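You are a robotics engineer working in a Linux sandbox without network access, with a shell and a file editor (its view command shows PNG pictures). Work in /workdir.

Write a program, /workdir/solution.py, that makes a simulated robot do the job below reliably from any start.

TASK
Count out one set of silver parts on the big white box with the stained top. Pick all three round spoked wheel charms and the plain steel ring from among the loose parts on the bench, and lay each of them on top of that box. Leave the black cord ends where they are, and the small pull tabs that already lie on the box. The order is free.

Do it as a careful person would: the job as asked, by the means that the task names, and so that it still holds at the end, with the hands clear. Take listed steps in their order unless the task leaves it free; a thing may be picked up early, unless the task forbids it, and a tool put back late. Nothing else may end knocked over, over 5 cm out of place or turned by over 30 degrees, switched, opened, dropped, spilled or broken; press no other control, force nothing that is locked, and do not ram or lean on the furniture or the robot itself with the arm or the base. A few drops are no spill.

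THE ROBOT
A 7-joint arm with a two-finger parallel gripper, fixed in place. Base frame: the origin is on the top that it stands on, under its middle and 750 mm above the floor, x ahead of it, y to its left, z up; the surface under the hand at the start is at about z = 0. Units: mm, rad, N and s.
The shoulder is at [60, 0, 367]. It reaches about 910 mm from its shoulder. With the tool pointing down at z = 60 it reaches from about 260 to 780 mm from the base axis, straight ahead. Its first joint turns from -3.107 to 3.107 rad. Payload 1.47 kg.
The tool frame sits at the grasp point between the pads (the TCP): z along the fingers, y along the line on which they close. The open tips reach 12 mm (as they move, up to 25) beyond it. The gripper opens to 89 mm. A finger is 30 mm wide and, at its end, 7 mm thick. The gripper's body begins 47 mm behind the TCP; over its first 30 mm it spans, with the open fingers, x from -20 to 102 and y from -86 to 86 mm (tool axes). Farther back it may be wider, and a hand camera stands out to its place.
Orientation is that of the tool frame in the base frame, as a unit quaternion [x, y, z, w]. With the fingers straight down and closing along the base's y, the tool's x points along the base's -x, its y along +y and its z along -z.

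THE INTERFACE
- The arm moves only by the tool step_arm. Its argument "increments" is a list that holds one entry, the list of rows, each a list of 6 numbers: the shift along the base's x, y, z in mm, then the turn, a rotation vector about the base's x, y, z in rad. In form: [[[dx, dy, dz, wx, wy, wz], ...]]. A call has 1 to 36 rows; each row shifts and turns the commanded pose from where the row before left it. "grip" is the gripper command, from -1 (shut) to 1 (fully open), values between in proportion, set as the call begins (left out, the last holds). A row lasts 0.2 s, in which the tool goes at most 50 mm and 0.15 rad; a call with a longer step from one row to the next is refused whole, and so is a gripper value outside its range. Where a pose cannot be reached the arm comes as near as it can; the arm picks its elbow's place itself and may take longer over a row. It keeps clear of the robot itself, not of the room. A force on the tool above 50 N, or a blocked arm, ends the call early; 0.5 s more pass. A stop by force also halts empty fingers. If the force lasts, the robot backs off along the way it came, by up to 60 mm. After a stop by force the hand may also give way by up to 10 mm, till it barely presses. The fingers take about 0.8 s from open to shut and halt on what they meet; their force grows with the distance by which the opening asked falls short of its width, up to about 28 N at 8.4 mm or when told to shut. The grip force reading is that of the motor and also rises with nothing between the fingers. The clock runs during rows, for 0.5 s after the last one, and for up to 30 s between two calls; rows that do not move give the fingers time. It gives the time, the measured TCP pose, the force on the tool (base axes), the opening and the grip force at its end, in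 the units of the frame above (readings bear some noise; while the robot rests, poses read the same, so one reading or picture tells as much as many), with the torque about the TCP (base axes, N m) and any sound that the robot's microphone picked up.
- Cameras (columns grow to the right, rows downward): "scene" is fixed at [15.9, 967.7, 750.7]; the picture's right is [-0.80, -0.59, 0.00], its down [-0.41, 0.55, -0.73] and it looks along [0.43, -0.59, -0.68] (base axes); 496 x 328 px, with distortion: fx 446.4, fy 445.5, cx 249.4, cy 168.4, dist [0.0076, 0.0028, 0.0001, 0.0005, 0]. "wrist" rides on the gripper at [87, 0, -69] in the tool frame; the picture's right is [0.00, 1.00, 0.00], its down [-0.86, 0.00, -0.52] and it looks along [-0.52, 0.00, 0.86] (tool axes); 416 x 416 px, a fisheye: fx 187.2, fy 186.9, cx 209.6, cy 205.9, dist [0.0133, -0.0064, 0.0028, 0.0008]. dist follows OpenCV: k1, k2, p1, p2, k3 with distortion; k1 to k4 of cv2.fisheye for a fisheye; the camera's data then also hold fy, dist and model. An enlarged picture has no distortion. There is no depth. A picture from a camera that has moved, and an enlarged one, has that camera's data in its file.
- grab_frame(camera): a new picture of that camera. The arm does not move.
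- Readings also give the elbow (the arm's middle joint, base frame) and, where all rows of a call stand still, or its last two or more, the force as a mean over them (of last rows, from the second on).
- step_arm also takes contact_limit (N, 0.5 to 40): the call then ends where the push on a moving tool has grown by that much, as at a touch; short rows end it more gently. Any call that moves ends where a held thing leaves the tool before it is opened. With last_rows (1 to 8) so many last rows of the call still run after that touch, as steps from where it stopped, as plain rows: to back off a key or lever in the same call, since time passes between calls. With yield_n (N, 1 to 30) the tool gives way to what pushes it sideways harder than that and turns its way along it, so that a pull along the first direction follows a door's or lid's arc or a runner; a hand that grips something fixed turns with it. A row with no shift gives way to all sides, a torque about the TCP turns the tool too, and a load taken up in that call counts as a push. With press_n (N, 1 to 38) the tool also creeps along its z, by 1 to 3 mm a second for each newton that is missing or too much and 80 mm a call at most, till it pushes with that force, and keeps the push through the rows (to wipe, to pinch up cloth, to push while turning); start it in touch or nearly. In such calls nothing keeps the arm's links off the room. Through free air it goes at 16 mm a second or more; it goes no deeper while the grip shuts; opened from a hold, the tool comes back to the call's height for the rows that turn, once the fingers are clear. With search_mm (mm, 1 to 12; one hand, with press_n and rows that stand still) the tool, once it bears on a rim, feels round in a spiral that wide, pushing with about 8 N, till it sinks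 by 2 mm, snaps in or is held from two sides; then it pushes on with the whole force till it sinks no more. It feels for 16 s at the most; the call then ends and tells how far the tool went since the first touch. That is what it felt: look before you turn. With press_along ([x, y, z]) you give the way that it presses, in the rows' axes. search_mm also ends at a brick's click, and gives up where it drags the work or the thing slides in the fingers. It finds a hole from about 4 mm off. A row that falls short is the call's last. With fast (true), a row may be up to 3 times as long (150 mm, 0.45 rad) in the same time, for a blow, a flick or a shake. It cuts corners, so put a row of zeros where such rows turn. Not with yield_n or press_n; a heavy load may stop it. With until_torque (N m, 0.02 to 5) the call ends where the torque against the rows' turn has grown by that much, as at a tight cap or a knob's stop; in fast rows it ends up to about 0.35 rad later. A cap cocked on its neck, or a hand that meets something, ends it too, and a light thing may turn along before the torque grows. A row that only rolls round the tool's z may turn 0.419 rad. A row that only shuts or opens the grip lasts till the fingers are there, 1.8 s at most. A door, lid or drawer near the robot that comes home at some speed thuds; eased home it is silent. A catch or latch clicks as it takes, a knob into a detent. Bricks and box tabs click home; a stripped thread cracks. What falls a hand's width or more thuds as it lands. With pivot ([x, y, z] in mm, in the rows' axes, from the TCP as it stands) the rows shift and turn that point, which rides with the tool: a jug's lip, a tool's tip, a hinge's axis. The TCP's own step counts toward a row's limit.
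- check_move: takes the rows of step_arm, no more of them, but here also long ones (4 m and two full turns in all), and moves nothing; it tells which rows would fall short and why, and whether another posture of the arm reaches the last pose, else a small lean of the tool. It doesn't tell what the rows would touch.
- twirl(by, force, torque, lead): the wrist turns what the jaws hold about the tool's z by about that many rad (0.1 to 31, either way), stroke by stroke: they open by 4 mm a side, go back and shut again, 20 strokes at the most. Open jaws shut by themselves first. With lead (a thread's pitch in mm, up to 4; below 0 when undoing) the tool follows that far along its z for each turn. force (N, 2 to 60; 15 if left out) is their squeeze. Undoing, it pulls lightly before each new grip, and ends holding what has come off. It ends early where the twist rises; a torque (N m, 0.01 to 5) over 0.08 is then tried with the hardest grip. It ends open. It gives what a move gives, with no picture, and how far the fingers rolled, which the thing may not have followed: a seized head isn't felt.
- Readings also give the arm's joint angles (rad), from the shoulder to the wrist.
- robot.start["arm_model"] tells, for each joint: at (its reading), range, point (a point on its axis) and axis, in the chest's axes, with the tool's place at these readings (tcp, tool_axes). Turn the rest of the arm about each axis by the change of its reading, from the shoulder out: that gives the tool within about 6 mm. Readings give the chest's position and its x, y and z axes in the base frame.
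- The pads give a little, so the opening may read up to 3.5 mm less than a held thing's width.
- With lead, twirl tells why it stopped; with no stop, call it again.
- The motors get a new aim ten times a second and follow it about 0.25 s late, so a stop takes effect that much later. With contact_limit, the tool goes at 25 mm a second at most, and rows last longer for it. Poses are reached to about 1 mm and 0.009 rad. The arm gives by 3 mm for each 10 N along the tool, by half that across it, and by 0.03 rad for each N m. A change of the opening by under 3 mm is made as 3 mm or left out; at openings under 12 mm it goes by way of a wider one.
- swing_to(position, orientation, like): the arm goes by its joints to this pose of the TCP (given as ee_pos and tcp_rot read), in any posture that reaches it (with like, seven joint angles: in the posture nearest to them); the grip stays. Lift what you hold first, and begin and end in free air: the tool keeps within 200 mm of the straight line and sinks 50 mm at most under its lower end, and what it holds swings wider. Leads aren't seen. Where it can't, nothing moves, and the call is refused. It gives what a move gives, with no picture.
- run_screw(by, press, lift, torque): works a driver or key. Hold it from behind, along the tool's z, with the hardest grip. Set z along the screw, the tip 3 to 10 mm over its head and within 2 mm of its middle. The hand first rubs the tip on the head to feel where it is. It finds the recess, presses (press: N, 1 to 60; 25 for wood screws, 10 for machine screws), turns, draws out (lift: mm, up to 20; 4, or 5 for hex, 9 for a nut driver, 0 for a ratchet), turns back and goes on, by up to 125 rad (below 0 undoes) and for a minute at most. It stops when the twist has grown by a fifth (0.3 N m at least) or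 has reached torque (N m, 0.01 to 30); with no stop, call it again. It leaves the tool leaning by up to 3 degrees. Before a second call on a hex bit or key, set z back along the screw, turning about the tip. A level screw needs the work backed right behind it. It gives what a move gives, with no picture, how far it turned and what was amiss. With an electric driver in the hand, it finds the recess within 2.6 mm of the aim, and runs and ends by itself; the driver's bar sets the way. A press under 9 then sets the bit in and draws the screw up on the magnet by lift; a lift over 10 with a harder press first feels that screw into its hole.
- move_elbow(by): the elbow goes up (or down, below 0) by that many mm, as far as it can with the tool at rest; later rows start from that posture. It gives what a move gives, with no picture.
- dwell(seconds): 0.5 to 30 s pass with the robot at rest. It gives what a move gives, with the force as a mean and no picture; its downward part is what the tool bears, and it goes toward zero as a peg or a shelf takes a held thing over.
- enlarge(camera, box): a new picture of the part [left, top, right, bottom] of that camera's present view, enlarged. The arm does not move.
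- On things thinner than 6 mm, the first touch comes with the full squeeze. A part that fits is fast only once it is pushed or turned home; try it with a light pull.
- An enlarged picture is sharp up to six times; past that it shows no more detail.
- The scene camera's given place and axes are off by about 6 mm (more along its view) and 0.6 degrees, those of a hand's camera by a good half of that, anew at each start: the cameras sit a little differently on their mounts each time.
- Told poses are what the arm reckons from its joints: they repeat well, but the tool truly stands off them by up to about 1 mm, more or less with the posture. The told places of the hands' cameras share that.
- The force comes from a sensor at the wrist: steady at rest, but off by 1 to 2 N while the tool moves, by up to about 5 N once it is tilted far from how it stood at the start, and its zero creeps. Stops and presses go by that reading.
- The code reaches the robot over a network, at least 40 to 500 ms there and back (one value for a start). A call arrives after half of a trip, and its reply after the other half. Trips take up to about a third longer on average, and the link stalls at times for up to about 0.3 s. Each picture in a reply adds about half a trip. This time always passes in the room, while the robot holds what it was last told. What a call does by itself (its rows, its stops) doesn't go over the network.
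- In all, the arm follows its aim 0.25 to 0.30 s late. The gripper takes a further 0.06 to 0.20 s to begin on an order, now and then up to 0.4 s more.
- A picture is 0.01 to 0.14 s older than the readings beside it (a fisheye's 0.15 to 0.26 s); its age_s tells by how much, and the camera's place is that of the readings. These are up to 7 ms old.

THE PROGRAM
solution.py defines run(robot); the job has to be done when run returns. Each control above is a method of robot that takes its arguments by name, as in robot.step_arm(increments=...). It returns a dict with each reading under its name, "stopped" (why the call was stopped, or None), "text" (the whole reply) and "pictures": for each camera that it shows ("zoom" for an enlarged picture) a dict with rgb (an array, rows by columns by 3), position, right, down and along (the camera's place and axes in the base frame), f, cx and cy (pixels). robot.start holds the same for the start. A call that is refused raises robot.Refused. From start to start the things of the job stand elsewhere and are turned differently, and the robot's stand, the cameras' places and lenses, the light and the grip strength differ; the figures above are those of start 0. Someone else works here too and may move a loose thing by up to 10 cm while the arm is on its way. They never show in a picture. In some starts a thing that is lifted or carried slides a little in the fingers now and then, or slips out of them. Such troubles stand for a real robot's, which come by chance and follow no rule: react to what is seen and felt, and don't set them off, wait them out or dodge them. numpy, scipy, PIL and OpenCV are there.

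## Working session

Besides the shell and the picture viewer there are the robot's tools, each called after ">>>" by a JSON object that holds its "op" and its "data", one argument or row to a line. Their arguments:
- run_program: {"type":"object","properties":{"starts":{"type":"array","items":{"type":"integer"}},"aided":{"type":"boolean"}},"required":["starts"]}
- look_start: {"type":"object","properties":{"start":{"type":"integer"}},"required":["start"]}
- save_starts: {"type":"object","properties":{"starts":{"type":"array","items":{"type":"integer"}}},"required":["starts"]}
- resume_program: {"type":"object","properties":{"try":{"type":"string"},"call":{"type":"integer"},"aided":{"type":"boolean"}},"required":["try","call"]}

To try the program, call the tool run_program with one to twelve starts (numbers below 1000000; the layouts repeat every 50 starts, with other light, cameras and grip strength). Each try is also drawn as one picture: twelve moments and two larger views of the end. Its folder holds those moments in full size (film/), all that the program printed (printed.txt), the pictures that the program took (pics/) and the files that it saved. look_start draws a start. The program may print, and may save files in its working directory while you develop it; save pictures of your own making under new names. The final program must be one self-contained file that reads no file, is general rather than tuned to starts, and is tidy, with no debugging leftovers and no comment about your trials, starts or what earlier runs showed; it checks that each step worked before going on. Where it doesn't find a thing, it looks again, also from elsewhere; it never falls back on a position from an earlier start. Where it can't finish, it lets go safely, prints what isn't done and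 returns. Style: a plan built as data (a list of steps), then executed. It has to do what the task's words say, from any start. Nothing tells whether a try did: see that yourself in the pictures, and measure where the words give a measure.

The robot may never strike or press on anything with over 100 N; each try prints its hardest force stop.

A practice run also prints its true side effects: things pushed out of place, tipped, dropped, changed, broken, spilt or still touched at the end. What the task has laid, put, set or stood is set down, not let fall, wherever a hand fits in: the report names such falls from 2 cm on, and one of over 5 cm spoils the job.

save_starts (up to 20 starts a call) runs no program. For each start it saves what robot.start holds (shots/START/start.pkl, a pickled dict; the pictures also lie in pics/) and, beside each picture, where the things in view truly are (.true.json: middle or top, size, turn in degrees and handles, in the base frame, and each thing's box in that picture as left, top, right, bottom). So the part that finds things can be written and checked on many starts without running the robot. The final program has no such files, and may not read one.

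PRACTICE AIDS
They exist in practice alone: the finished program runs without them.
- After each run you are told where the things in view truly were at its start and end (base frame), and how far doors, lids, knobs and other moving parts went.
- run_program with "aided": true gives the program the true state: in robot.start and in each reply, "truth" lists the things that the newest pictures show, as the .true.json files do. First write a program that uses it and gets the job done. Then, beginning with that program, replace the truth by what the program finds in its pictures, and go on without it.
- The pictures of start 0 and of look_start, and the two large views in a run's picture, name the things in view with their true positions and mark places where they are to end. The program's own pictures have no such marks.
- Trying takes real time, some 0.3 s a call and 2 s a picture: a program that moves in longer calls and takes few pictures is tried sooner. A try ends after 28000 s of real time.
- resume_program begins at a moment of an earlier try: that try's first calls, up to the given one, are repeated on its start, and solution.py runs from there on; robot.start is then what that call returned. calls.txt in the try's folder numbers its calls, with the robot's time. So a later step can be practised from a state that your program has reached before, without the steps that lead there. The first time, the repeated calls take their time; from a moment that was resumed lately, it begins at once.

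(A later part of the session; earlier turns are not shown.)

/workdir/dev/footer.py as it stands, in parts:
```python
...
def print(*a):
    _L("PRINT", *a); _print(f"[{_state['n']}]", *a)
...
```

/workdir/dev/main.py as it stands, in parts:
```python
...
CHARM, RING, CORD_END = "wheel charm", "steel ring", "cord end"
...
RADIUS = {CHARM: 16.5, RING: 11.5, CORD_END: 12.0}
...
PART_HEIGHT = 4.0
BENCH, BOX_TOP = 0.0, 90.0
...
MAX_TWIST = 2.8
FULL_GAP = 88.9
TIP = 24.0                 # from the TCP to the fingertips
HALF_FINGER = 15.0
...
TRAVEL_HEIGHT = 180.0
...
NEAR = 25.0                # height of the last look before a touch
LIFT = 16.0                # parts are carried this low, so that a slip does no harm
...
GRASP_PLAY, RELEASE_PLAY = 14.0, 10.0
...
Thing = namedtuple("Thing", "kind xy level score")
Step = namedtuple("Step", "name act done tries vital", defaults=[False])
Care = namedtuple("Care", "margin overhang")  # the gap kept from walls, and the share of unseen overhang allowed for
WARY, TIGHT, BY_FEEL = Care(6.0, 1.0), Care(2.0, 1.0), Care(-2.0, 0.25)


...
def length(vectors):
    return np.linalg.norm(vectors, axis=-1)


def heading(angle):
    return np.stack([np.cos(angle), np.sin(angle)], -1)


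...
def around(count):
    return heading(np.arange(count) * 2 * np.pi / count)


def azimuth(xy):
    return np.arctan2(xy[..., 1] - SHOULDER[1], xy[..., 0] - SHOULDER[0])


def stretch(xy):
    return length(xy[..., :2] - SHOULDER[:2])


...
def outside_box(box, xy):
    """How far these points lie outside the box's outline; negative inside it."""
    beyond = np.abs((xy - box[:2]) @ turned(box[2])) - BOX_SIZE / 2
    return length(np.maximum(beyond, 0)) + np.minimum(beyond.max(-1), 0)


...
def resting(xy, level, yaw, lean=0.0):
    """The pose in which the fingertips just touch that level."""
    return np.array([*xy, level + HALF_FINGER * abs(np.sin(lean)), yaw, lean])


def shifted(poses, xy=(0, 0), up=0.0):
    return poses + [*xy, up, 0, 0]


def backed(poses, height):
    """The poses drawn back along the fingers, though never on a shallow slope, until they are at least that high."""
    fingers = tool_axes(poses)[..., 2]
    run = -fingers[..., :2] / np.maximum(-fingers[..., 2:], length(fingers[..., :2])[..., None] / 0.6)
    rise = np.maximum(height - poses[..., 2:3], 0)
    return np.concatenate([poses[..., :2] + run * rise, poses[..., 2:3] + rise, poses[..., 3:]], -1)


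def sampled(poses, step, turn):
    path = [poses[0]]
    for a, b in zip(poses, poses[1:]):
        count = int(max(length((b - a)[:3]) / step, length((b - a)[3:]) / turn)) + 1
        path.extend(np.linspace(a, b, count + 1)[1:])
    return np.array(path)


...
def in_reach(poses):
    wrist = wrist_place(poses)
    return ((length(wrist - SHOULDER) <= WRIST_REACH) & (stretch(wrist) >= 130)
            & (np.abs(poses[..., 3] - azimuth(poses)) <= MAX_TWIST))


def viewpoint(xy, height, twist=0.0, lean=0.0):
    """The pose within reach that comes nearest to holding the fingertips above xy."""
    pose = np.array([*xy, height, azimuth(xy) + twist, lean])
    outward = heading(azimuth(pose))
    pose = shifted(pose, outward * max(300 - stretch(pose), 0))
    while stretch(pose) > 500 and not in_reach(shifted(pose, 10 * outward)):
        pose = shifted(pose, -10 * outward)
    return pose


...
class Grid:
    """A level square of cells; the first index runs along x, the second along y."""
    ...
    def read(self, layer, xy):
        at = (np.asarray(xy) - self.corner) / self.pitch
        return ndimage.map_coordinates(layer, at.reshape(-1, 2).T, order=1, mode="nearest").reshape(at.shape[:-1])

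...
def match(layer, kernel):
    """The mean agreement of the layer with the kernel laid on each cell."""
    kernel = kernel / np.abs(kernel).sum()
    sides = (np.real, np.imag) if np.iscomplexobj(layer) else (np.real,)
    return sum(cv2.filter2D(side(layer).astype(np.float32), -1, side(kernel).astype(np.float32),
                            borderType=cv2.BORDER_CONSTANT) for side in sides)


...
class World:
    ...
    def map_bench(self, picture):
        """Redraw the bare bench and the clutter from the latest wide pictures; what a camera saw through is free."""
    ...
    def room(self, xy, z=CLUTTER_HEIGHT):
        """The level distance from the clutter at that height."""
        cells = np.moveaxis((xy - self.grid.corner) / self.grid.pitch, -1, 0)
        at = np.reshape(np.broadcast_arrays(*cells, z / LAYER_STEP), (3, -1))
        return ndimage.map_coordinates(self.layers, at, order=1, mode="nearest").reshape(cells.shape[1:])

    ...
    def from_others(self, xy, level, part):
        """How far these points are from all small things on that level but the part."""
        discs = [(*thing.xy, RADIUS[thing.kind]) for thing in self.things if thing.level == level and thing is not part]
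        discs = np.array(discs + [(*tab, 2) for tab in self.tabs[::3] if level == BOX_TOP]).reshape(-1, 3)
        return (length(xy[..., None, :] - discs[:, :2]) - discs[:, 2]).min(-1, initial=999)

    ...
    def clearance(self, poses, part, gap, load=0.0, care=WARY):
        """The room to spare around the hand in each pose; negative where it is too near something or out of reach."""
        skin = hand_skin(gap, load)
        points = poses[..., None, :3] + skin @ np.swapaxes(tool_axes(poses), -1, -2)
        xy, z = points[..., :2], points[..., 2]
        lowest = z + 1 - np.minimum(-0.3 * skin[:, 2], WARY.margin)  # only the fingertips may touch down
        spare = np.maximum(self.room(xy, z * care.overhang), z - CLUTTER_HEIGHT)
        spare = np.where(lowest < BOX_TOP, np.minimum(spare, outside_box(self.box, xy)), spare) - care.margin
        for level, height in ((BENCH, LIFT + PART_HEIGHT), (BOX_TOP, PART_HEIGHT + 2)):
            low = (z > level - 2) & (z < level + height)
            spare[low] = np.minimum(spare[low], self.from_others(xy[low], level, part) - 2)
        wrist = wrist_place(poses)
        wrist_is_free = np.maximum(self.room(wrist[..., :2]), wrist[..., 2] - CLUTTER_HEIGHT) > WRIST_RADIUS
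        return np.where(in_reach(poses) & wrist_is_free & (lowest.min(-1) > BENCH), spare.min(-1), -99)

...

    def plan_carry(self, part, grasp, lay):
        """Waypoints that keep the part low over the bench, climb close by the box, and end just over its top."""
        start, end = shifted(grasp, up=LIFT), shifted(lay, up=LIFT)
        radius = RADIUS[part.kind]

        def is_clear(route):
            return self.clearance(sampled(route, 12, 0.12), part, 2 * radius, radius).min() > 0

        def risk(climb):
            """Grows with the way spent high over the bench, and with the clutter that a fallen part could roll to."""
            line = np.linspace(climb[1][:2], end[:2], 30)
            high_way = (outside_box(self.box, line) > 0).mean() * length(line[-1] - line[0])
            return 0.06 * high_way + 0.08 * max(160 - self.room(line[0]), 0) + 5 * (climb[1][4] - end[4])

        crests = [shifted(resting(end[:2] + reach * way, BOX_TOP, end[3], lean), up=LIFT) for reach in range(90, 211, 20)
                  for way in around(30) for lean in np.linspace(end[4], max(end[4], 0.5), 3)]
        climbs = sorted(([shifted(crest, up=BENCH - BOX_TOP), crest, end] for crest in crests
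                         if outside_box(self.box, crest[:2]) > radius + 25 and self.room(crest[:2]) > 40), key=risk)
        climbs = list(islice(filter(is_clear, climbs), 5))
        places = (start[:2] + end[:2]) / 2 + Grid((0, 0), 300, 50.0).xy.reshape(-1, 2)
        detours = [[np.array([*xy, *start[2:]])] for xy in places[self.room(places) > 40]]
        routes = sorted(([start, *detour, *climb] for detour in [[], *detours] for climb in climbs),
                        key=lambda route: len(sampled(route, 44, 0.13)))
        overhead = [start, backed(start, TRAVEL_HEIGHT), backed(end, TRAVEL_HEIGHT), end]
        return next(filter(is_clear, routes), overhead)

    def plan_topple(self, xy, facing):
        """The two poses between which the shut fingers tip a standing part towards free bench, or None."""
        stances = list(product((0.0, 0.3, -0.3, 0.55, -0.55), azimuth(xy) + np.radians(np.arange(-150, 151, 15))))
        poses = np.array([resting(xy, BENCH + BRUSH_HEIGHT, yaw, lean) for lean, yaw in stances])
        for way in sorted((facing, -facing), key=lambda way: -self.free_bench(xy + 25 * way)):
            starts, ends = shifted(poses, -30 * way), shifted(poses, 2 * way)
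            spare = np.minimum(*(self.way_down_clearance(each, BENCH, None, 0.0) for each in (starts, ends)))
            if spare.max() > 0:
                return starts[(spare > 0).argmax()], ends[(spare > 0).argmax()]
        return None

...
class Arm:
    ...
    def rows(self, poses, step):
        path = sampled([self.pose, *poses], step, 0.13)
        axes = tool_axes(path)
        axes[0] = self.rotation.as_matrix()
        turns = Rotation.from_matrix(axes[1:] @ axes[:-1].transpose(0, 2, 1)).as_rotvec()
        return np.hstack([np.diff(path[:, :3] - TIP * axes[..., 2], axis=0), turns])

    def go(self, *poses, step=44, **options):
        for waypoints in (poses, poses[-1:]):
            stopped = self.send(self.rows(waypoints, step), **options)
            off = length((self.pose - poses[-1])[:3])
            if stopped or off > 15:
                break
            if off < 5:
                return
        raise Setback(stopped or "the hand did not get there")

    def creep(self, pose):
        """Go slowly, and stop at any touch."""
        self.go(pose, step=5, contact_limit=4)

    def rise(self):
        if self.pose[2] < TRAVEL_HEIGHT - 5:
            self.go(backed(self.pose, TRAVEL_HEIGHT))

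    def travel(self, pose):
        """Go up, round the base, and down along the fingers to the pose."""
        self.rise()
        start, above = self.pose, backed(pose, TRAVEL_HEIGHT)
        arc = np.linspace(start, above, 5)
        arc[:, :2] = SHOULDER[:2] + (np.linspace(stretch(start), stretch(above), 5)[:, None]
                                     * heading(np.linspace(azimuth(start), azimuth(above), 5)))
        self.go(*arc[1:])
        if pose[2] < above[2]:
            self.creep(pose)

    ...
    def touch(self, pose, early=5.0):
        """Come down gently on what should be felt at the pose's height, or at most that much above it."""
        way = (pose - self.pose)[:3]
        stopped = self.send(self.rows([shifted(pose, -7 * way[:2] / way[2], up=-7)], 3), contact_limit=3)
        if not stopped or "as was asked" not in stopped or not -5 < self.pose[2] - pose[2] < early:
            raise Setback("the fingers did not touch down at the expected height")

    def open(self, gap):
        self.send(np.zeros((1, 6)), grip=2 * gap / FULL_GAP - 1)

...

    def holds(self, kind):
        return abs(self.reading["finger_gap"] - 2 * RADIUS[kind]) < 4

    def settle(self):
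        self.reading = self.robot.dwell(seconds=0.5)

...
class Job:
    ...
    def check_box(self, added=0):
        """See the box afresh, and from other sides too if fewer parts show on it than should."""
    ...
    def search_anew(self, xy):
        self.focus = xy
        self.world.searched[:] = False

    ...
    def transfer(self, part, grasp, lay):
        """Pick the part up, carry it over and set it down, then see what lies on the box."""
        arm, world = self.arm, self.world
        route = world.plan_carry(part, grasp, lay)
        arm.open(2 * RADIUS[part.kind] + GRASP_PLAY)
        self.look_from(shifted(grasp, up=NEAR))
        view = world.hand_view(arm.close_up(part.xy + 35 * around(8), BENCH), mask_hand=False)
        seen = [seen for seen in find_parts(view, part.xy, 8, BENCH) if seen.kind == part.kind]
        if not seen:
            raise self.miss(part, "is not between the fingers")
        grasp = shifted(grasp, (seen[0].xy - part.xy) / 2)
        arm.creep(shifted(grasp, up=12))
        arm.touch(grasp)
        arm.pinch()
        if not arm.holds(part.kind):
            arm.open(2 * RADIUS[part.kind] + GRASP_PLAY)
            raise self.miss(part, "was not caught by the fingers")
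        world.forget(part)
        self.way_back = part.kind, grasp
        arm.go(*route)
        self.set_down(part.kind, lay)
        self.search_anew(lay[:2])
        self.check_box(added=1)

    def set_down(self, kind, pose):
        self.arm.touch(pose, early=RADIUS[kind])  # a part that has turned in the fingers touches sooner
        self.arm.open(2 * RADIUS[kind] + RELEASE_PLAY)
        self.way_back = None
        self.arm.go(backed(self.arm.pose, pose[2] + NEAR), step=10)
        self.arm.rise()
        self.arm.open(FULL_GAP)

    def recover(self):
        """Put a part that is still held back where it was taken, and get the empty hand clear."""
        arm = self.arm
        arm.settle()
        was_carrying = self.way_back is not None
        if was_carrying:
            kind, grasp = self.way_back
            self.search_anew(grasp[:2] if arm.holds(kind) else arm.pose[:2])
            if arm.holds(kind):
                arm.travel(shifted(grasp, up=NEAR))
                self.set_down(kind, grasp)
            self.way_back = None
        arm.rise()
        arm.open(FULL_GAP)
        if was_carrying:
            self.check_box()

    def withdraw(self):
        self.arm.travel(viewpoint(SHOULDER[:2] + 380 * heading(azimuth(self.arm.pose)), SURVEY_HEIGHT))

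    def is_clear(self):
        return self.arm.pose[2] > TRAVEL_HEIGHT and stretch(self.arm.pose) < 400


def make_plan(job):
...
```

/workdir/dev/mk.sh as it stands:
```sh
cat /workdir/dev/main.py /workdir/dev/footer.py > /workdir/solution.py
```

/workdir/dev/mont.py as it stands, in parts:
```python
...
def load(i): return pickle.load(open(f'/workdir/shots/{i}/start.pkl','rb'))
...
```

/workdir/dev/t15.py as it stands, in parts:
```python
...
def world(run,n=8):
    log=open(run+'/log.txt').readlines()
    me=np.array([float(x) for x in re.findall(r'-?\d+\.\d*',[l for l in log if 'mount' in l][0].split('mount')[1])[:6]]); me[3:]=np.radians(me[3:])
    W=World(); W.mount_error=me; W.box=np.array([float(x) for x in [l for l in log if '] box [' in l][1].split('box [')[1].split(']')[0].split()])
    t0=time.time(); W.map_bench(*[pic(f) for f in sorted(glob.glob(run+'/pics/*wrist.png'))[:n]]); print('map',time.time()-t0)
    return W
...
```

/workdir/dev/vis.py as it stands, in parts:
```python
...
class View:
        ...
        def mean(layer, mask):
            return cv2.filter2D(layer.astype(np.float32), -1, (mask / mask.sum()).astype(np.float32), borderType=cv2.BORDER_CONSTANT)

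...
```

```bash
cd /workdir/dev; cat > t30.py <<'EOF'
"""rebuild worlds at every carry of the logged runs; cache them"""
from main import *; from ds import *
import pickle, sys, os
def num(s): return np.array([float(x) for x in re.findall(r'-?\d+\.?\d*(?:e-?\d+)?', s)])
def cases(run):
    log=open(run+'/log.txt').read().splitlines()
    wr=[(int(os.path.basename(f)[:3]),f) for f in sorted(glob.glob(run+'/pics/*wrist.png'))]
    W=World(); out=[]; top=[]; bench=[]
    for l in log:
        m=re.match(r'\[(\d+) t=([\d.]+)\] (\w+) ?(.*)',l)
        if not m: continue
        n,k,rest=int(m[1]),m[3],m[4]
        K={'wh':CHARM,'st':RING,'co':CORD_END}
        if k=='mount':
            me=num(rest)[:6]; me[3:]=np.radians(me[3:]); W.mount_error=me
        if k=='box':
            W.box=num(rest.split(']')[0]); top=[Thing(K[a],np.array([float(b),float(c)]),BOX_TOP,1) for a,b,c in re.findall(r'(wh|st|co)\((-?\d+),(-?\d+)\)',rest)]
        if k=='bench':
            bench=[Thing(K[a],np.array([float(b),float(c)]),BENCH,1) for a,b,c in re.findall(r'(wh|st|co)\((-?\d+),(-?\d+)\)',rest)]
        if k=='lay' and 'None' not in rest: lay=num(rest)
        if k=='grasp' and 'None' not in rest: grasp=num(rest)
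        if k=='route': out.append(dict(run=run,n=n,t=float(m[2]),me=W.mount_error,box=W.box.copy(),things=top+bench,lay=lay,grasp=grasp,route=rest))
    return out,wr
if __name__=='__main__':
    run=sys.argv[1]
    cs,wr=cases(run)
    calls=[l.split() for l in open(run+'/calls.txt')]
    res=[]
    for c in cs:
        # pictures up to that call
        fs=[]
        for i,f in wr:
            j=json.load(open(f[:-4]+'.json'))
            fs.append((i,f))
        ngrab=sum(1 for x in calls[:c['n']] if x[3] in('grab_frame','enlarge'))
        allp=sorted(set(int(os.path.basename(f)[:3]) for f in glob.glob(run+'/pics/*.png')))
        last=allp[min(ngrab,len(allp)-1)]
        ps=[pic(f) for i,f in wr if i<=last]
        W=World(); W.mount_error=c['me']; W.box=c['box']; W.bench_pictures=ps[:-1]; W.map_bench(ps[-1])
        # tabs: from the newest box-top zooms
        c['layers']=W.layers.astype(np.float16); res.append(c)
    pickle.dump(res,open('/tmp/cases_'+os.path.basename(run)+'.pkl','wb'))
    print(run,len(res))
EOF
nproc; ls -d ../runs/019_* ../runs/020_* ../runs/022_* ../runs/024_* | xargs -P 6 -n1 python3 t30.py 2>&1 | tail -40
```

```text
2
../runs/019_start3 0
../runs/019_start12 4
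../runs/019_start7 4
../runs/019_start6 4
../runs/019_start0 4
../runs/020_start13 0
../runs/019_start10 5
../runs/020_start14 4
../runs/019_start5 7
../runs/020_start11 4
../runs/019_start9 4
../runs/020_start16 5
../runs/020_start9 4
../runs/020_start17 6
../runs/020_start3 4
../runs/022_start13 4
../runs/020_start18 6
../runs/022_start16 4
../runs/024_start51 4
../runs/022_start19 4
../runs/024_start52 4
../runs/024_start54 4
../runs/022_start17 7
../runs/024_start55 5
../runs/024_start58 5
../runs/024_start57 5
../runs/024_start61 4
../runs/024_start63 4
../runs/024_start65 4
../runs/024_start67 4
../runs/024_start66 4
../runs/024_start68 4
```

```bash
cd /workdir/dev; cat > t31.py <<'EOF'
from main import *; from ds import *
import pickle,time
np.set_printoptions(precision=2,suppress=True,linewidth=170)
def load(pat='*'):
    for f in sorted(glob.glob(f'/tmp/cases_{pat}.pkl')):
        for c in pickle.load(open(f,'rb')):
            W=World(); W.box=c['box']; W.layers=c['layers'].astype(float); W.things=c['things']
            cand=[t for t in W.things if t.level==BENCH and t.kind!=CORD_END]
            part=min(cand,key=lambda t:length(t.xy-c['grasp'][:2]))
            yield c,W,part
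if __name__=='__main__':
  for pat,n in (('020_start14',37),('020_start18',57),('024_start66',146)):
    for c,W,part in load(pat):
        if c['n']!=n: continue
        r=W.plan_carry(part,c['grasp'],c['lay']); print(pat,[q.round(1).tolist() for q in r])
        R=RADIUS[part.kind]
        st=shifted(c['grasp'],up=LIFT)
        print(' start clearance',W.clearance(st[None],part,2*R,R),' end',W.clearance(shifted(c['lay'],up=LIFT)[None],part,2*R,R))
        print(' ring of 12mm', W.clearance(np.array([shifted(st,12*w) for w in around(12)]),part,2*R,R))
        print(' ring of 30mm', W.clearance(np.array([shifted(st,30*w) for w in around(12)]),part,2*R,R))
        print(' ring of 60mm', W.clearance(np.array([shifted(st,60*w) for w in around(12)]),part,2*R,R))
EOF
python3 t31.py
```

```text
020_start14 [[380.5, 411.6, 16.0, 0.6, 0.0], [380.5, 411.6, 180.0, 0.6, 0.0], [584.1, 331.3, 180.0, 0.6, 0.0], [584.1, 331.3, 106.0, 0.6, 0.0]]
 start clearance [38.63]  end [3.]
 ring of 12mm [28.5  26.63 28.09 32.77 34.22 38.26 44.23 50.26 47.64 42.11 35.9  30.73]
 ring of 30mm [10.53  8.66 14.28 16.5  18.34 31.12 46.65 54.23 46.56 34.43 24.29 18.63]
 ring of 60mm [-17.3  -11.16 -12.35  -9.56   2.14  32.85  60.25  63.85  33.59  10.32   0.52  -3.33]
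020_start18 [[382.4, 293.1, 16.0, -0.5, 0.0], [382.4, 293.1, 180.0, -0.5, 0.0], [569.1, 569.3, 180.0, 0.8, 0.3], [581.6, 583.2, 109.9, 0.8, 0.3]]
 start clearance [9.81]  end [12.06]
 ring of 12mm [ 6.19  4.82  7.97  4.95  2.47 -1.59 -1.39  2.8   8.67 14.78 16.38 10.26]
 ring of 30mm [-11.28 -15.3   -1.1   -4.13 -15.51 -15.38 -16.83  -1.3    1.78   4.95  15.23   2.59]
 ring of 60mm [-27.04 -32.81 -21.54  10.3  -10.09 -12.15  -3.61  10.12 -15.53 -17.21  11.44   3.14]
024_start66 [[290.3, 257.6, 16.0, 1.8, 0.0], [290.3, 257.6, 180.0, 1.8, 0.0], [702.2, 303.2, 180.0, 1.0, 0.0], [702.2, 303.2, 106.0, 1.0, 0.0]]
 start clearance [13.45]  end [28.95]
 ring of 12mm [ 2.54  7.84 14.   19.32 23.15 23.23 17.86 14.79  9.67  5.17  4.1   2.32]
 ring of 30mm [-12.72   5.06  19.79  32.    34.86  19.77   5.1   -2.    -2.75 -11.55 -16.49 -17.61]
 ring of 60mm [-29.02 -11.52  22.56  49.    49.    21.33 -10.11 -24.35 -31.81 -24.   -37.55 -42.04]
```

```bash
cd /workdir/dev; cat t29.py | head -40; python3 t29.py 2>&1 | cut -c1-250 | tail -40; grep -c SLIDE ../runs/02*/log.txt ../runs/019*/log.txt | grep -v ":0"
```

```text
import glob,re,numpy as np
num=r'[-+]?\d+\.?\d*'
for f in sorted(glob.glob('runs/*/log.txt')):
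    L=open(f).read().splitlines(); known=[]
    for i,l in enumerate(L):
        if ' send ' in l and 'held thing left' in l:
            p=np.array([float(x) for x in re.findall(num,l.split('->')[1].split(']')[0])])
            row=re.search(r'row (\d+)',l)[1]; n=re.search(r'send (\d+)',l)[1]
            g=[x for x in L[:i] if ' grasp ' in x][-1]; kind='wh' if 'wheel' in g else 'st'
            before=[x for x in L[:i] if '] bench ' in x][-1]
            old=[np.array([float(a),float(b)]) for a,b in re.findall(kind+r'\((-?\d+),(-?\d+)\)',before)]
            bb=[x for x in L[:i] if '] box ' in x][-1]
            old+=[np.array([float(a),float(b)]) for a,b in re.findall(kind+r'\((-?\d+),(-?\d+)\)',bb)]
            new=None
            for x in L[i:]:
                if '] bench ' in x or '] box ' in x:
                    c=[np.array([float(a),float(b)]) for a,b in re.findall(kind+r'\((-?\d+),(-?\d+)\)',x)]
                    c=[q for q in c if all(np.linalg.norm(q-o)>14 for o in old)]
                    if c: new=c[0]; where=x.split()[2]; break
            r=[x for x in L[:i] if ' route ' in x]
            print(f.split('/')[1],kind,f'row {row}/{n}','hand',p.round(1).tolist(),'->',None if new is None else (where,new.tolist(),(new-p[:2]).round().tolist()), 'crest',[eval(r[-1].split('route')[1])[-2][:2]] if r else '')
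../runs/020_start16/log.txt:3
../runs/020_start3/log.txt:3
../runs/022_start13/log.txt:1
../runs/022_start16/log.txt:3
../runs/022_start17/log.txt:2
../runs/022_start19/log.txt:1
../runs/023_start16/log.txt:7
../runs/024_start51/log.txt:1
../runs/024_start52/log.txt:2
../runs/024_start54/log.txt:2
../runs/024_start57/log.txt:7
../runs/024_start63/log.txt:1
../runs/024_start65/log.txt:2
../runs/024_start66/log.txt:1
../runs/019_start10/log.txt:1
../runs/019_start12/log.txt:1
../runs/019_start5/log.txt:1
```

```bash
cd /workdir; python3 dev/t29.py 2>&1 | cut -c1-250 | tail -40
```

```text
012_start11 st row 13/13 hand [573.4, 556.1, 106.7, 1.3, 0.2] -> ('bench', [535.0, 568.0], [-38.0, 12.0]) crest [[472.8, 556.6]]
012_start4 st row 5/13 hand [415.5, 481.9, 16.2, 1.4, 0.1] -> ('bench', [405.0, 426.0], [-10.0, -56.0]) crest [[466.6, 556.7]]
012_start4 wh row 13/13 hand [600.7, 568.1, 110.2, 1.3, 0.4] -> ('box', [605.0, 584.0], [4.0, 16.0]) crest [[457.7, 568.6]]
012_start8 st row 14/15 hand [548.6, 389.2, 104.4, 0.6, -0.0] -> ('bench', [570.0, 477.0], [21.0, 88.0]) crest [[516.6, 447.0]]
012_start8 wh row 11/15 hand [474.3, 410.8, 101.5, 0.5, -0.0] -> ('bench', [478.0, 425.0], [4.0, 14.0]) crest [[473.5, 412.9]]
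015_start11 wh row 7/19 hand [413.2, 488.1, 18.5, 1.3, 0.3, 0.0] -> ('bench', [397.0, 425.0], [-16.0, -63.0]) crest [[451.2, 654.4]]
018_start11 st row 4/10 hand [474.2, 649.6, 18.7, 0.8, 0.3] -> ('bench', [447.0, 598.0], [-27.0, -52.0]) crest [[478.7, 658.1]]
019_start0 wh row 12/12 hand [586.1, 605.0, 108.5, 0.9, 0.4] -> ('box', [580.0, 609.0], [-6.0, 4.0]) crest [[486.7, 651.8]]
019_start10 wh row 14/19 hand [490.6, 677.8, 54.9, 0.8, 0.6] -> ('bench', [494.0, 664.0], [3.0, -14.0]) crest [[490.7, 677.8]]
019_start5 st row 10/14 hand [539.4, 451.9, 59.8, 0.6, 0.0] -> ('bench', [535.0, 440.0], [-4.0, -12.0]) crest [[539.6, 452.2]]
019_start5 wh row 16/16 hand [614.1, 344.2, 104.8, 0.5, 0.0] -> ('bench', [545.0, 402.0], [-69.0, 58.0]) crest [[547.2, 462.5]]
019_start5 wh row 17/18 hand [622.7, 398.3, 103.8, 0.5, -0.0] -> ('bench', [559.0, 457.0], [-64.0, 59.0]) crest [[548.3, 483.0]]
020_start16 st row 11/11 hand [604.3, 349.4, 102.2, 0.6, -0.0] -> ('bench', [547.0, 416.0], [-57.0, 67.0]) crest [[552.8, 511.9]]
020_start16 wh row 18/21 hand [554.1, 449.1, 104.5, 0.5, -0.0] -> ('bench', [379.0, 443.0], [-175.0, -6.0]) crest [[549.5, 456.9]]
020_start17 st row 8/21 hand [262.0, 457.7, 14.7, 1.1, 0.0] -> ('bench', [220.0, 422.0], [-42.0, -36.0]) crest [[427.4, 644.7]]
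020_start17 st row 16/16 hand [581.2, 585.1, 108.1, 0.8, 0.3] -> ('bench', [435.0, 549.0], [-146.0, -36.0]) crest [[426.6, 655.1]]
020_start17 wh row 13/13 hand [593.7, 617.3, 108.9, 0.8, 0.4] -> ('box', [600.0, 611.0], [6.0, -6.0]) crest [[486.1, 642.2]]
020_start18 st row 8/18 hand [416.4, 343.5, 178.4, -0.2, 0.0] -> ('bench', [417.0, 523.0], [1.0, 179.0]) crest [[569.0, 569.2]]
020_start18 wh row 4/16 hand [390.8, 425.2, 18.3, 0.8, 0.2] -> ('box', [591.0, 619.0], [200.0, 194.0]) crest [[476.4, 631.2]]
022_start17 st row 12/23 hand [314.7, 530.9, 17.2, 0.8, 0.2] -> ('bench', [277.0, 489.0], [-38.0, -42.0]) crest [[496.0, 681.1]]
022_start17 st row 8/14 hand [486.1, 674.8, 21.1, 0.8, 0.5] -> ('bench', [439.0, 634.0], [-47.0, -41.0]) crest [[494.8, 682.5]]
022_start17 wh row 5/13 hand [445.7, 579.2, 16.5, 0.8, 0.3] -> ('box', [590.0, 648.0], [144.0, 69.0]) crest [[474.8, 673.2]]
023_start16 wh row 15/15 hand [529.9, 366.2, 104.2, 0.7, -0.0] -> ('box', [519.0, 347.0], [-11.0, -19.0]) crest [[513.6, 536.0]]
024_start52 wh row 11/11 hand [597.8, 332.3, 103.1, 0.6, -0.0] -> ('box', [599.0, 351.0], [1.0, 19.0]) crest [[583.6, 483.0]]
024_start55 wh row 9/14 hand [570.0, 468.3, 40.4, 0.6, 0.2] -> ('box', [608.0, 344.0], [38.0, -124.0]) crest [[569.0, 470.3]]
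024_start57 st row 8/10 hand [500.7, 637.4, 108.2, 0.8, 0.4] -> ('bench', [479.0, 777.0], [-22.0, 140.0]) crest [[476.2, 657.1]]
024_start57 wh row 18/18 hand [582.7, 582.0, 108.4, 0.8, 0.3] -> ('box', [585.0, 581.0], [2.0, -1.0]) crest [[480.9, 657.8]]
024_start58 st row 8/17 hand [460.1, 417.6, 14.0, 0.4, -0.0] -> ('bench', [396.0, 382.0], [-64.0, -36.0]) crest [[564.0, 476.1]]
```

```bash
cd /workdir/dev; cp main.py main_v6.py; python3 - <<'EOF'
s=open('main.py').read()
a=s.index('    def plan_carry(self, part, grasp, lay):'); b=s.index('    def plan_topple(self, xy, facing):')
new='''    def fall_risk(self, xy, part):
        """How readily a part that fell here would roll out of reach, up to the clutter or against another thing."""
        runs = np.arange(10.0, 201, 10)
        rays = xy + runs[:, None, None] * around(36)
        harm = (stretch(rays) > 830) + 0.5 * (self.room(rays, BENCH) < 20) + (self.from_others(rays, BENCH, part) < 12)
        harm *= np.cumprod(outside_box(self.box, rays) > 0, axis=0)
        return np.average(harm.mean(1), weights=np.exp(-runs / 80))

    def climbs(self, part, end):
        """Each way up from just over the bench to the end pose, with the harm that a slip on it could do."""
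        reaches = np.arange(0.0, 260, 4)
        for way, stand_off in product(around(36), (24, 50, 80)):
            from_box = outside_box(self.box, end[:2] + reaches[:, None] * way)
            first = (from_box > RADIUS[part.kind] + stand_off).argmax()
            xy, high_way = end[:2] + reaches[first] * way, reaches[first] - reaches[(from_box > 0).argmax()]
            if first and self.room(xy) > 40:
                risk = 0.1 + self.fall_risk(xy, part)
                for run_up, lean in product((0, 20, 40, 60), np.linspace(end[4], max(end[4], 0.5), 3)):
                    crest = shifted(resting(xy, BOX_TOP, end[3], lean), up=LIFT)
                    foot = shifted(crest, run_up * way, up=BENCH - BOX_TOP)
                    yield risk * (60 + high_way + 0.5 * run_up + 60 * (lean - end[4])), [foot, crest, end]

    def plan_carry(self, part, grasp, lay):
        """Waypoints that keep the part low over the bench, climb close by the box, and end just over its top."""
        start, end = shifted(grasp, up=LIFT), shifted(lay, up=LIFT)
        radius = RADIUS[part.kind]

        def is_clear(route, care=WARY):
            return self.clearance(sampled(route, 12, 0.12), part, 2 * radius, radius, care).min() > 0

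        places = (start[:2] + end[:2]) / 2 + Grid((0, 0), 300, 50.0).xy.reshape(-1, 2)
        detours = [[], *([np.array([*xy, *start[2:]])] for xy in places[self.room(places) > 40])]
        ranked = sorted(self.climbs(part, end), key=lambda climb: climb[0])
        for care in (WARY, OVER_THINGS):
            climbs = list(islice(((risk, climb) for risk, climb in ranked if is_clear(climb, care)), 8))
            routes = [(risk, [start, *detour, *climb]) for risk, climb in climbs for detour in detours]
            for _, route in sorted(routes, key=lambda route: route[0] + 0.5 * len(sampled(route[1], STRIDE, TURN))):
                if is_clear(route[:-2], care):
                    return route
        return [start, backed(start, TRAVEL_HEIGHT), backed(end, TRAVEL_HEIGHT), end]

'''
s=s[:a]+new+s[b:]
s=s.replace('''Care = namedtuple("Care", "margin overhang")  # the gap kept from walls, and the share of unseen overhang allowed for
WARY, TIGHT, BY_FEEL = Care(6.0, 1.0), Care(2.0, 1.0), Care(-2.0, 0.25)
''','''# The gap kept from walls, the share of unseen overhang allowed for, and the height at which small things are passed over.
Care = namedtuple("Care", "margin overhang headroom", defaults=[6.0, 1.0, LIFT + PART_HEIGHT])
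WARY, TIGHT, BY_FEEL, OVER_THINGS = Care(), Care(2.0), Care(-2.0, 0.25), Care(headroom=LIFT - 2)
''')
s=s.replace("((BENCH, LIFT + PART_HEIGHT), (BOX_TOP, PART_HEIGHT + 2))","((BENCH, care.headroom), (BOX_TOP, PART_HEIGHT + 2))")
s=s.replace("FULL_GAP = 88.9\n","STRIDE, TURN = 46.0, 0.13  # in one row\nFULL_GAP = 88.9\n")
s=s.replace("path = sampled([self.pose, *poses], step, 0.13)","path = sampled([self.pose, *poses], step, TURN)")
s=s.replace("def go(self, *poses, step=44, **options):","def go(self, *poses, step=STRIDE, **options):")
open('main.py','w').write(s)
EOF
cat > t32.py <<'EOF'
from t31 import *
import main_v6 as old, sys
def expo(W,r):
    p=sampled(r,2,1); hi=(p[:,2]>50)&(outside_box(W.box,p[:,:2])>0); return 2*hi.sum()
E=[]
for c,W,part in load(sys.argv[1] if len(sys.argv)>1 else '*'):
    t0=time.time(); r=W.plan_carry(part,c['grasp'],c['lay']); dt=time.time()-t0
    o=[np.array(q) for q in eval(c['route'])]
    E.append((expo(W,o),expo(W,r),W.fall_risk(o[-2][:2],part),W.fall_risk(r[-2][:2],part),len(sampled(o,44,.13)),len(sampled(r,46,.13))))
    print(c['run'][-11:],c['n'],'%.1fs'%dt,np.round(E[-1],2),[tuple(np.round([*q[:3],np.degrees(q[4])]).astype(int).tolist()) for q in r])
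print(np.mean(E,0))
EOF
python3 t32.py '02[04]_start?[4678]' | cut -c1-260
```

```text
020_start14 37 2.3s [312.   106.     0.     0.05  12.    10.  ] [(381, 412, 16, 0), (518, 446, 16, 0), (548, 394, 106, 0), (584, 331, 106, 0)]
020_start14 61 0.2s [152.   114.     0.06   0.03   9.     8.  ] [(516, 537, 16, 0), (540, 477, 16, 0), (586, 439, 106, 0), (650, 385, 106, 0)]
020_start14 85 0.2s [162.   112.     0.06   0.02  19.    17.  ] [(461, 407, 16, 0), (541, 475, 16, 0), (571, 423, 106, 0), (613, 350, 106, 0)]
020_start14 109 0.2s [148.   112.     0.03   0.02  14.    13.  ] [(371, 498, 16, 0), (434, 508, 16, 0), (524, 462, 16, 0), (570, 424, 106, 0), (696, 318, 106, 0)]
020_start16 66 0.2s [190.   108.     0.05   0.02  11.     9.  ] [(440, 563, 16, 0), (537, 468, 16, 0), (567, 416, 106, 0), (605, 350, 106, 0)]
020_start16 108 0.2s [164.   112.     0.04   0.03  16.    15.  ] [(508, 425, 16, 0), (542, 468, 16, 0), (562, 412, 106, 0), (590, 337, 106, 0)]
020_start16 132 0.2s [148.   112.     0.04   0.02  14.    13.  ] [(428, 405, 16, 0), (548, 481, 16, 0), (578, 429, 106, 0), (620, 357, 106, 0)]
020_start16 156 0.2s [148.   114.     0.03   0.02  11.     9.  ] [(403, 519, 16, 0), (525, 460, 16, 0), (577, 430, 106, 0), (653, 386, 106, 0)]
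020_start16 212 0.2s [140.   114.     0.02   0.02  21.    19.  ] [(285, 258, 16, 0), (260, 284, 16, 0), (539, 476, 16, 0), (569, 424, 106, 0), (635, 310, 106, 0)]
020_start17 67 0.6s [194.   114.     0.07   0.05  21.    21.  ] [(353, 236, 16, 0), (168, 456, 16, 0), (455, 622, 20, 15), (511, 602, 110, 15), (583, 576, 110, 15)]
020_start17 93 0.2s [196.   108.     0.08   0.05  16.    14.  ] [(219, 421, 16, 0), (351, 603, 16, 0), (473, 626, 20, 15), (511, 612, 110, 15), (582, 586, 110, 15)]
020_start17 119 0.2s [152.   108.     0.13   0.05  11.     9.  ] [(435, 548, 16, 0), (473, 625, 20, 15), (510, 611, 110, 15), (582, 585, 110, 15)]
020_start17 143 0.5s [156.   120.     0.15   0.05  24.    22.  ] [(414, 317, 16, 0), (263, 493, 16, 0), (451, 628, 22, 24), (507, 607, 112, 24), (612, 569, 112, 24)]
020_start17 167 0.2s [128.   108.     0.09   0.06  13.    11.  ] [(398, 428, 16, 0), (486, 619, 23, 26), (506, 619, 113, 26), (594, 619, 112, 24)]
020_start17 189 0.2s [134.   112.     0.13   0.07  16.    14.  ] [(319, 339, 16, 0), (489, 623, 24, 33), (508, 629, 114, 33), (591, 660, 114, 33)]
020_start18 57 3.6s [420.   108.     0.     0.05  18.    19.  ] [(382, 293, 16, 0), (332, 288, 16, 0), (473, 623, 20, 15), (510, 609, 110, 15), (582, 583, 110, 15)]
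020_start18 94 0.2s [152.   108.     0.12   0.05  12.    11.  ] [(418, 524, 16, 0), (472, 623, 20, 15), (510, 609, 110, 15), (581, 583, 110, 15)]
020_start18 118 0.2s [198.   118.     0.08   0.05  16.    12.  ] [(392, 467, 16, 0), (403, 467, 16, 0), (450, 627, 22, 24), (506, 606, 112, 24), (615, 566, 112, 24)]
020_start18 142 0.2s [138.   112.     0.07   0.06  16.    16.  ] [(347, 318, 16, 0), (485, 624, 23, 30), (505, 620, 113, 30), (643, 596, 114, 30)]
020_start18 164 0.2s [128.   108.     0.08   0.06  17.    16.  ] [(361, 227, 16, 0), (377, 322, 16, 0), (485, 618, 23, 26), (505, 618, 113, 26), (593, 618, 112, 24)]
020_start18 196 0.1s [108.   110.     0.07   0.04  15.    14.  ] [(358, 370, 16, 0), (484, 600, 24, 33), (504, 600, 114, 33), (652, 600, 114, 33)]
024_start54 57 0.2s [150.   114.     0.08   0.04  15.    13.  ] [(332, 356, 16, 0), (357, 360, 16, 0), (453, 610, 19, 12), (510, 590, 109, 12), (581, 564, 109, 12)]
024_start54 111 0.1s [146.   112.     0.11   0.04  13.    11.  ] [(418, 411, 16, 0), (464, 600, 20, 15), (504, 593, 110, 15), (586, 578, 110, 15)]
024_start54 136 0.2s [140.   110.     0.23   0.05  15.    14.  ] [(346, 453, 16, 0), (386, 419, 16, 0), (485, 611, 22, 24), (505, 607, 112, 24), (627, 586, 112, 24)]
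024_start54 161 0.1s [152.   114.     0.15   0.05  17.    14.  ] [(421, 267, 16, 0), (405, 293, 16, 0), (466, 597, 23, 26), (506, 604, 113, 26), (589, 618, 112, 24)]
024_start57 55 0.1s [152.   108.     0.11   0.04  11.     9.  ] [(439, 578, 16, 0), (472, 620, 20, 15), (510, 607, 110, 15), (581, 581, 110, 15)]
024_start57 184 0.2s [146.   130.     0.12   0.05  18.    15.  ] [(395, 272, 16, 0), (341, 377, 16, 0), (480, 600, 20, 15), (480, 600, 110, 15), (586, 581, 110, 15)]
024_start57 207 0.2s [188.   130.     0.08   0.05  15.    13.  ] [(405, 356, 16, 0), (346, 419, 16, 0), (480, 600, 20, 15), (480, 600, 110, 15), (586, 581, 110, 15)]
024_start57 232 0.2s [144.   108.     0.16   0.06  12.    11.  ] [(303, 545, 16, 0), (485, 621, 23, 26), (505, 621, 113, 26), (593, 621, 112, 24)]
024_start57 294 0.2s [154.   118.     0.17   0.05  13.    11.  ] [(424, 580, 16, 0), (450, 630, 22, 24), (506, 610, 112, 24), (630, 565, 112, 24)]
024_start58 55 0.2s [164.   112.     0.05   0.03  17.    14.  ] [(253, 290, 16, 0), (266, 309, 16, 0), (532, 458, 16, 0), (552, 402, 106, 0), (580, 327, 106, 0)]
024_start58 82 0.2s [170.   106.     0.07   0.03  12.     9.  ] [(396, 382, 16, 0), (518, 444, 16, 0), (548, 392, 106, 0), (584, 330, 106, 0)]
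024_start58 107 0.1s [148.   114.     0.03   0.02   9.     8.  ] [(476, 482, 16, 0), (541, 475, 16, 0), (571, 423, 106, 0), (613, 350, 106, 0)]
024_start58 132 0.2s [148.   114.     0.03   0.02  13.    12.  ] [(341, 472, 16, 0), (397, 529, 16, 0), (526, 461, 16, 0), (578, 431, 106, 0), (654, 387, 106, 0)]
024_start58 157 0.1s [154.   114.     0.03   0.02  21.    19.  ] [(298, 274, 16, 0), (271, 292, 16, 0), (545, 480, 16, 0), (575, 428, 106, 0), (643, 310, 106, 0)]
024_start66 55 0.2s [148.   110.     0.04   0.02  11.     9.  ] [(440, 564, 16, 0), (538, 468, 16, 0), (568, 416, 106, 0), (606, 350, 106, 0)]
024_start66 80 0.2s [148.   114.     0.04   0.02  11.     9.  ] [(427, 406, 16, 0), (525, 463, 16, 0), (571, 424, 106, 0), (635, 370, 106, 0)]
024_start66 105 0.2s [142.   112.     0.03   0.02  12.    11.  ] [(403, 520, 16, 0), (536, 471, 16, 0), (582, 433, 106, 0), (680, 350, 106, 0)]
024_start66 146 0.1s [412.   112.     0.     0.02  17.    16.  ] [(290, 258, 16, 0), (296, 280, 16, 0), (518, 457, 16, 0), (564, 419, 106, 0), (702, 303, 106, 0)]
024_start67 55 1.2s [146.   108.     0.2    0.05  23.    21.  ] [(352, 235, 16, 0), (167, 459, 16, 0), (473, 623, 20, 15), (511, 609, 110, 15), (582, 583, 110, 15)]
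024_start67 80 0.1s [130.   110.     0.15   0.05  13.    11.  ] [(397, 427, 16, 0), (486, 605, 23, 29), (506, 608, 113, 29), (588, 623, 112, 24)]
024_start67 105 0.2s [180.   118.     0.07   0.05  17.    14.  ] [(413, 316, 16, 0), (451, 626, 21, 21), (507, 606, 111, 21), (616, 566, 111, 21)]
024_start67 130 0.1s [140.   110.     0.15   0.04  17.    14.  ] [(318, 337, 16, 0), (486, 600, 23, 30), (506, 600, 113, 30), (638, 600, 114, 30)]
024_start68 55 1.0s [192.   132.     0.11   0.05  23.    19.  ] [(384, 290, 16, 0), (383, 277, 16, 0), (466, 606, 21, 20), (485, 599, 111, 20), (583, 564, 109, 12)]
024_start68 80 0.2s [130.   114.     0.09   0.04  12.    10.  ] [(392, 463, 16, 0), (465, 600, 21, 21), (505, 600, 111, 21), (589, 600, 111, 21)]
024_start68 105 0.2s [180.   136.     0.09   0.04  19.    15.  ] [(348, 314, 16, 0), (460, 598, 23, 27), (480, 595, 113, 27), (637, 567, 113, 27)]
024_start68 130 0.1s [128.   112.     0.19   0.05  19.    17.  ] [(362, 223, 16, 0), (486, 606, 24, 33), (506, 606, 114, 33), (650, 606, 114, 33)]
[168.09 113.4    0.08   0.04  15.26  13.43]
```

```bash
cd /workdir; grep -h "held thing left" runs/*/log.txt | grep -o "gap [0-9.]*" | sort | uniq -c | sort -k3 -n | head -30; echo; grep -h "send" runs/02*/log.txt | grep -o "gap [0-9]\.[0-9]* " | sort | uniq -c; sed -n 14,26p runs/024_start54/log.txt | cut -c1-260; grep -h -m1 "held thing left" runs/024_start57/log.txt
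```

```text
     28 gap 0.0

    102 gap 0.0 
      1 gap 4.0 
[47 t=90.4] mount [-0.39 -1.62 -1.17] [ 0.09 -0.05 -0.07] 0.2 6
[53 t=98.1] box [670.73 649.17   1.52] [-0.27 -1.83]  tabs 476
[57 t=108.3] bench [333.41 352.76] 105 wh(346,453)s0.85e[-0.   2.2] co(270,398) st(332,356)s0.76e[0.1 1. ] wh(448,399)s0.84e[-0.8  5.2] wh(422,264)s0.78e[-0.8  5.4] co(378,525)
[57 t=108.3] lay [581.14 563.74  93.12   1.09   0.21]
[57 t=108.3] grasp steel ring [331.9  355.99   0.     1.09   0.  ]
[57 t=108.3] route [[331.9, 356.0, 16.0, 1.1, 0.0], [356.5, 359.9, 16.0, 1.1, 0.0], [476.0, 640.2, 19.1, 1.1, 0.2], [476.0, 640.2, 109.1, 1.1, 0.2], [581.1, 563.7, 109.1, 1.1, 0.2]]
[60 t=122.7] send 31 {'contact_limit': 4} -> [331.81 355.56  24.7    1.09   0.  ] gap 37.2 F [0.0, 0.1, 0.1] 
[62 t=124.1] near [('st', [0.1, 0.6], 0.62, '[-0.   0.4]')]
[63 t=126.2] send 3 {'contact_limit': 4} -> [332.21 356.01  11.6    1.09   0.  ] gap 37.2 F [0.0, 0.2, 0.3] 
[64 t=128.4] send 7 {'contact_limit': 3} -> [331.91 356.61   0.3    1.09   0.  ] gap 37.2 F [-0.2, 0.5, 0.5] stopped in row 6: the force on the tool changed by as much a
[66 t=132.4] send 5 {'press_n': 4, 'grip': -1} -> [332.5  357.2    0.9    1.09   0.  ] gap 22.8 F [0.9, -0.8, 3.2] 
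[68 t=138.1] send 8 {'contact_limit': 3} -> [580.65 563.32 105.91   1.09   0.21] gap 4.0 F [-0.2, 0.1, 1.1] stopped in row 3: the force on the tool changed by as much a
[68 t=138.1] PRINT lay steel ring 1 of 1 on the box: the fingers did not touch down at the expected height
[65 t=110.2] send 10 {} -> [500.72 637.38 108.15   0.84   0.35] gap 0.0 F [-0.4, 0.1, -0.2] stopped in row 8: the held thing left the tool; the commande
```

```bash
cd /workdir; grep -n "GO FAILED" runs/024_*/log.txt | grep -v "held thing" | cut -c1-520; grep -n -B3 -A3 "expected height" runs/024_start54/log.txt | cut -c1-260; sed -n 50,70p runs/024_start54/calls.txt
```

```text
runs/024_start52/log.txt:44:[104 t=183.9] GO FAILED to [599.28 333.78 106.     0.55   0.  ] at [597.81 332.27 103.1    0.56  -0.  ] az 0.5534265601170733 wrist 558.3021065676037 J [0.517, 0.792, 0.047, 1.478, -0.042, 0.876, 0.019] elbow [272.1, 122.9, 535.0] clock: 183.9
runs/024_start55/log.txt:48:[115 t=232.5] GO FAILED to [609.14 346.71 106.     0.56   0.  ] at [570.03 468.28  40.45   0.56   0.25] az 0.7427460706467371 wrist 573.5124612958649 J [0.752, 0.958, -0.003, 1.47, -0.098, 0.469, 0.276] elbow [257.0, 184.1, 493.1] clock: 232.5
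runs/024_start57/log.txt:26:[65 t=110.2] GO FAILED to [581.39 580.72 109.88   0.84   0.26] at [500.72 637.38 108.15   0.84   0.35] az 0.9658206864341681 wrist 637.150781877948 J [1.182, 1.11, -0.351, 1.066, 0.374, 0.674, -0.019] elbow [185.1, 256.1, 452.9] clock: 110.2
runs/024_start57/log.txt:68:[194 t=366.5] GO FAILED to [586.04 581.41 109.88   0.84   0.26] at [582.72 581.99 108.43   0.84   0.26] az 0.8390031466461415 wrist 640.7708348984035 J [0.796, 1.23, 0.105, 0.754, -0.117, 0.899, 0.042] elbow [262.0, 213.9, 416.1] clock: 366.5
runs/024_start57/log.txt:160:[406 t=777.4] GO FAILED to [433.01 567.29 260.    -1.61   0.  ] at [510.57 549.65 277.13  -0.39   0.14] az 0.8841334906104353 wrist 624.7638863863992 J [1.033, 1.134, -0.487, 0.408, 0.309, 1.592, 1.232] elbow [227.0, 232.9, 448.8] clock: 777.4
runs/024_start58/log.txt:26:[65 t=113.0] GO FAILED to [579.68 326.91 106.     0.56   0.  ] at [460.07 417.6   14.     0.38  -0.  ] az 0.8068288810842984 wrist 538.0350990661627 J [0.593, 0.841, 0.232, 1.73, -0.305, 0.611, 0.627] elbow [263.0, 151.0, 524.0] clock: 113.0
23-[64 t=128.4] send 7 {'contact_limit': 3} -> [331.91 356.61   0.3    1.09   0.  ] gap 37.2 F [-0.2, 0.5, 0.5] stopped in row 6: the force on the tool changed by as much a
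24-[66 t=132.4] send 5 {'press_n': 4, 'grip': -1} -> [332.5  357.2    0.9    1.09   0.  ] gap 22.8 F [0.9, -0.8, 3.2] 
25-[68 t=138.1] send 8 {'contact_limit': 3} -> [580.65 563.32 105.91   1.09   0.21] gap 4.0 F [-0.2, 0.1, 1.1] stopped in row 3: the force on the tool changed by as much a
26:[68 t=138.1] PRINT lay steel ring 1 of 1 on the box: the fingers did not touch down at the expected height
27-[77 t=146.2] box [670.07 649.59   1.52] [-0.93 -1.41] st(553,543)s0.75e[0.3 1.9] tabs 506
28-[77 t=146.2] SLIDE (array([557.18, 556.89,  97.88,   1.25,   0.26]), array([40.,  0.]))
29-[80 t=161.2] send 16 {'contact_limit': 4} -> [556.4  553.9  104.81   1.25   0.26] gap 0.0 F [-0.2, -0.1, 0.3] 
50 98.5 s grab_frame
51 99.5 s enlarge
52 100.4 s enlarge
53 100.9 s enlarge
54 107.0 s step_arm
55 108.3 s dwell
56 108.7 s grab_frame
57 111.0 s enlarge
58 114.0 s step_arm
59 115.6 s step_arm
60 122.7 s step_arm
61 124.1 s dwell
62 124.5 s enlarge
63 126.2 s step_arm
64 128.4 s step_arm
65 129.9 s step_arm
66 132.4 s step_arm
67 136.7 s step_arm
68 138.1 s step_arm
69 139.5 s dwell
70 140.9 s step_arm
```

```bash
cd /workdir/dev; python3 - <<'EOF'
s=open('main.py').read()
def rep(a,b):
    global s
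    assert s.count(a)==1,(s.count(a),a)
    s=s.replace(a,b)
rep('''def viewpoint(xy, height, twist=0.0, lean=0.0):
    """The pose within reach that comes nearest to holding the fingertips above xy."""
    pose = np.array([*xy, height, azimuth(xy) + twist, lean])
    outward = heading(azimuth(pose))
    pose = shifted(pose, outward * max(300 - stretch(pose), 0))
    while stretch(pose) > 500 and not in_reach(shifted(pose, 10 * outward)):
        pose = shifted(pose, -10 * outward)
    return pose
''','''def drawn_in(pose):
    """The pose, moved towards the shoulder until it is well within reach."""
    outward = heading(azimuth(pose))
    while stretch(pose) > 500 and not in_reach(shifted(pose, 10 * outward)):
        pose = shifted(pose, -10 * outward)
    return pose


def viewpoint(xy, height, twist=0.0, lean=0.0):
    """The pose within reach that comes nearest to holding the fingertips above xy."""
    pose = np.array([*xy, height, azimuth(xy) + twist, lean])
    return drawn_in(shifted(pose, heading(azimuth(xy)) * max(300 - stretch(xy), 0)))
''')
rep("        self.go(*arc[1:])\n","        self.go(*map(drawn_in, arc[1:-1]), above)\n")
rep('''    def holds(self, kind):
        return abs(self.reading["finger_gap"] - 2 * RADIUS[kind]) < 4
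''','''    def holds_by_rim(self, kind):
        return abs(self.reading["finger_gap"] - 2 * RADIUS[kind]) < 4

    def is_empty(self):
        return self.reading["finger_gap"] < 0.3
''')
rep("        if not arm.holds(part.kind):\n","        if not arm.holds_by_rim(part.kind):\n")
a=s.index('    def set_down(self, kind, pose):'); b=s.index('    def withdraw(self):')
s=s[:a]+'''    def set_down(self, kind, pose):
        """Let go once the part bears on what is under it; it may have turned in the fingers on the way."""
        arm, box = self.arm, self.world.box
        arm.touch(pose, early=NEAR)
        on_edge = not arm.holds_by_rim(kind)
        arm.open(2 * RADIUS[kind] + RELEASE_PLAY)
        self.way_back = None
        if on_edge and outside_box(box, pose[:2]) < 0:  # one finger tips it over, towards the middle of the box
            sideways = heading(pose[3] + np.pi / 2) * (RADIUS[kind] + RELEASE_PLAY + 2)
            arm.creep(shifted(arm.pose, np.copysign(1, sideways @ (box[:2] - pose[:2])) * sideways))
        arm.go(backed(arm.pose, arm.pose[2] + NEAR), step=10)
        arm.rise()
        arm.open(FULL_GAP)

    def recover(self):
        """Put a part that is still held back where it was taken, and get the empty hand clear."""
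        arm = self.arm
        arm.settle()
        was_carrying = self.way_back is not None
        if was_carrying:
            kind, grasp = self.way_back
            self.search_anew(arm.pose[:2] if arm.is_empty() else grasp[:2])
            if not arm.is_empty():
                arm.travel(shifted(grasp, up=NEAR))
                self.set_down(kind, grasp)
            self.way_back = None
        arm.rise()
        arm.open(FULL_GAP)
        if was_carrying:
            self.check_box()

'''+s[b:]
open('main.py','w').write(s)
EOF
sh mk.sh; python3 -c "import main"; awk 'length>120{print FILENAME": "FNR": "length}' main.py
```

```text
main.py: 51: 122
main.py: 464: 124
main.py: 566: 123
main.py: 636: 126
main.py: 743: 121
```

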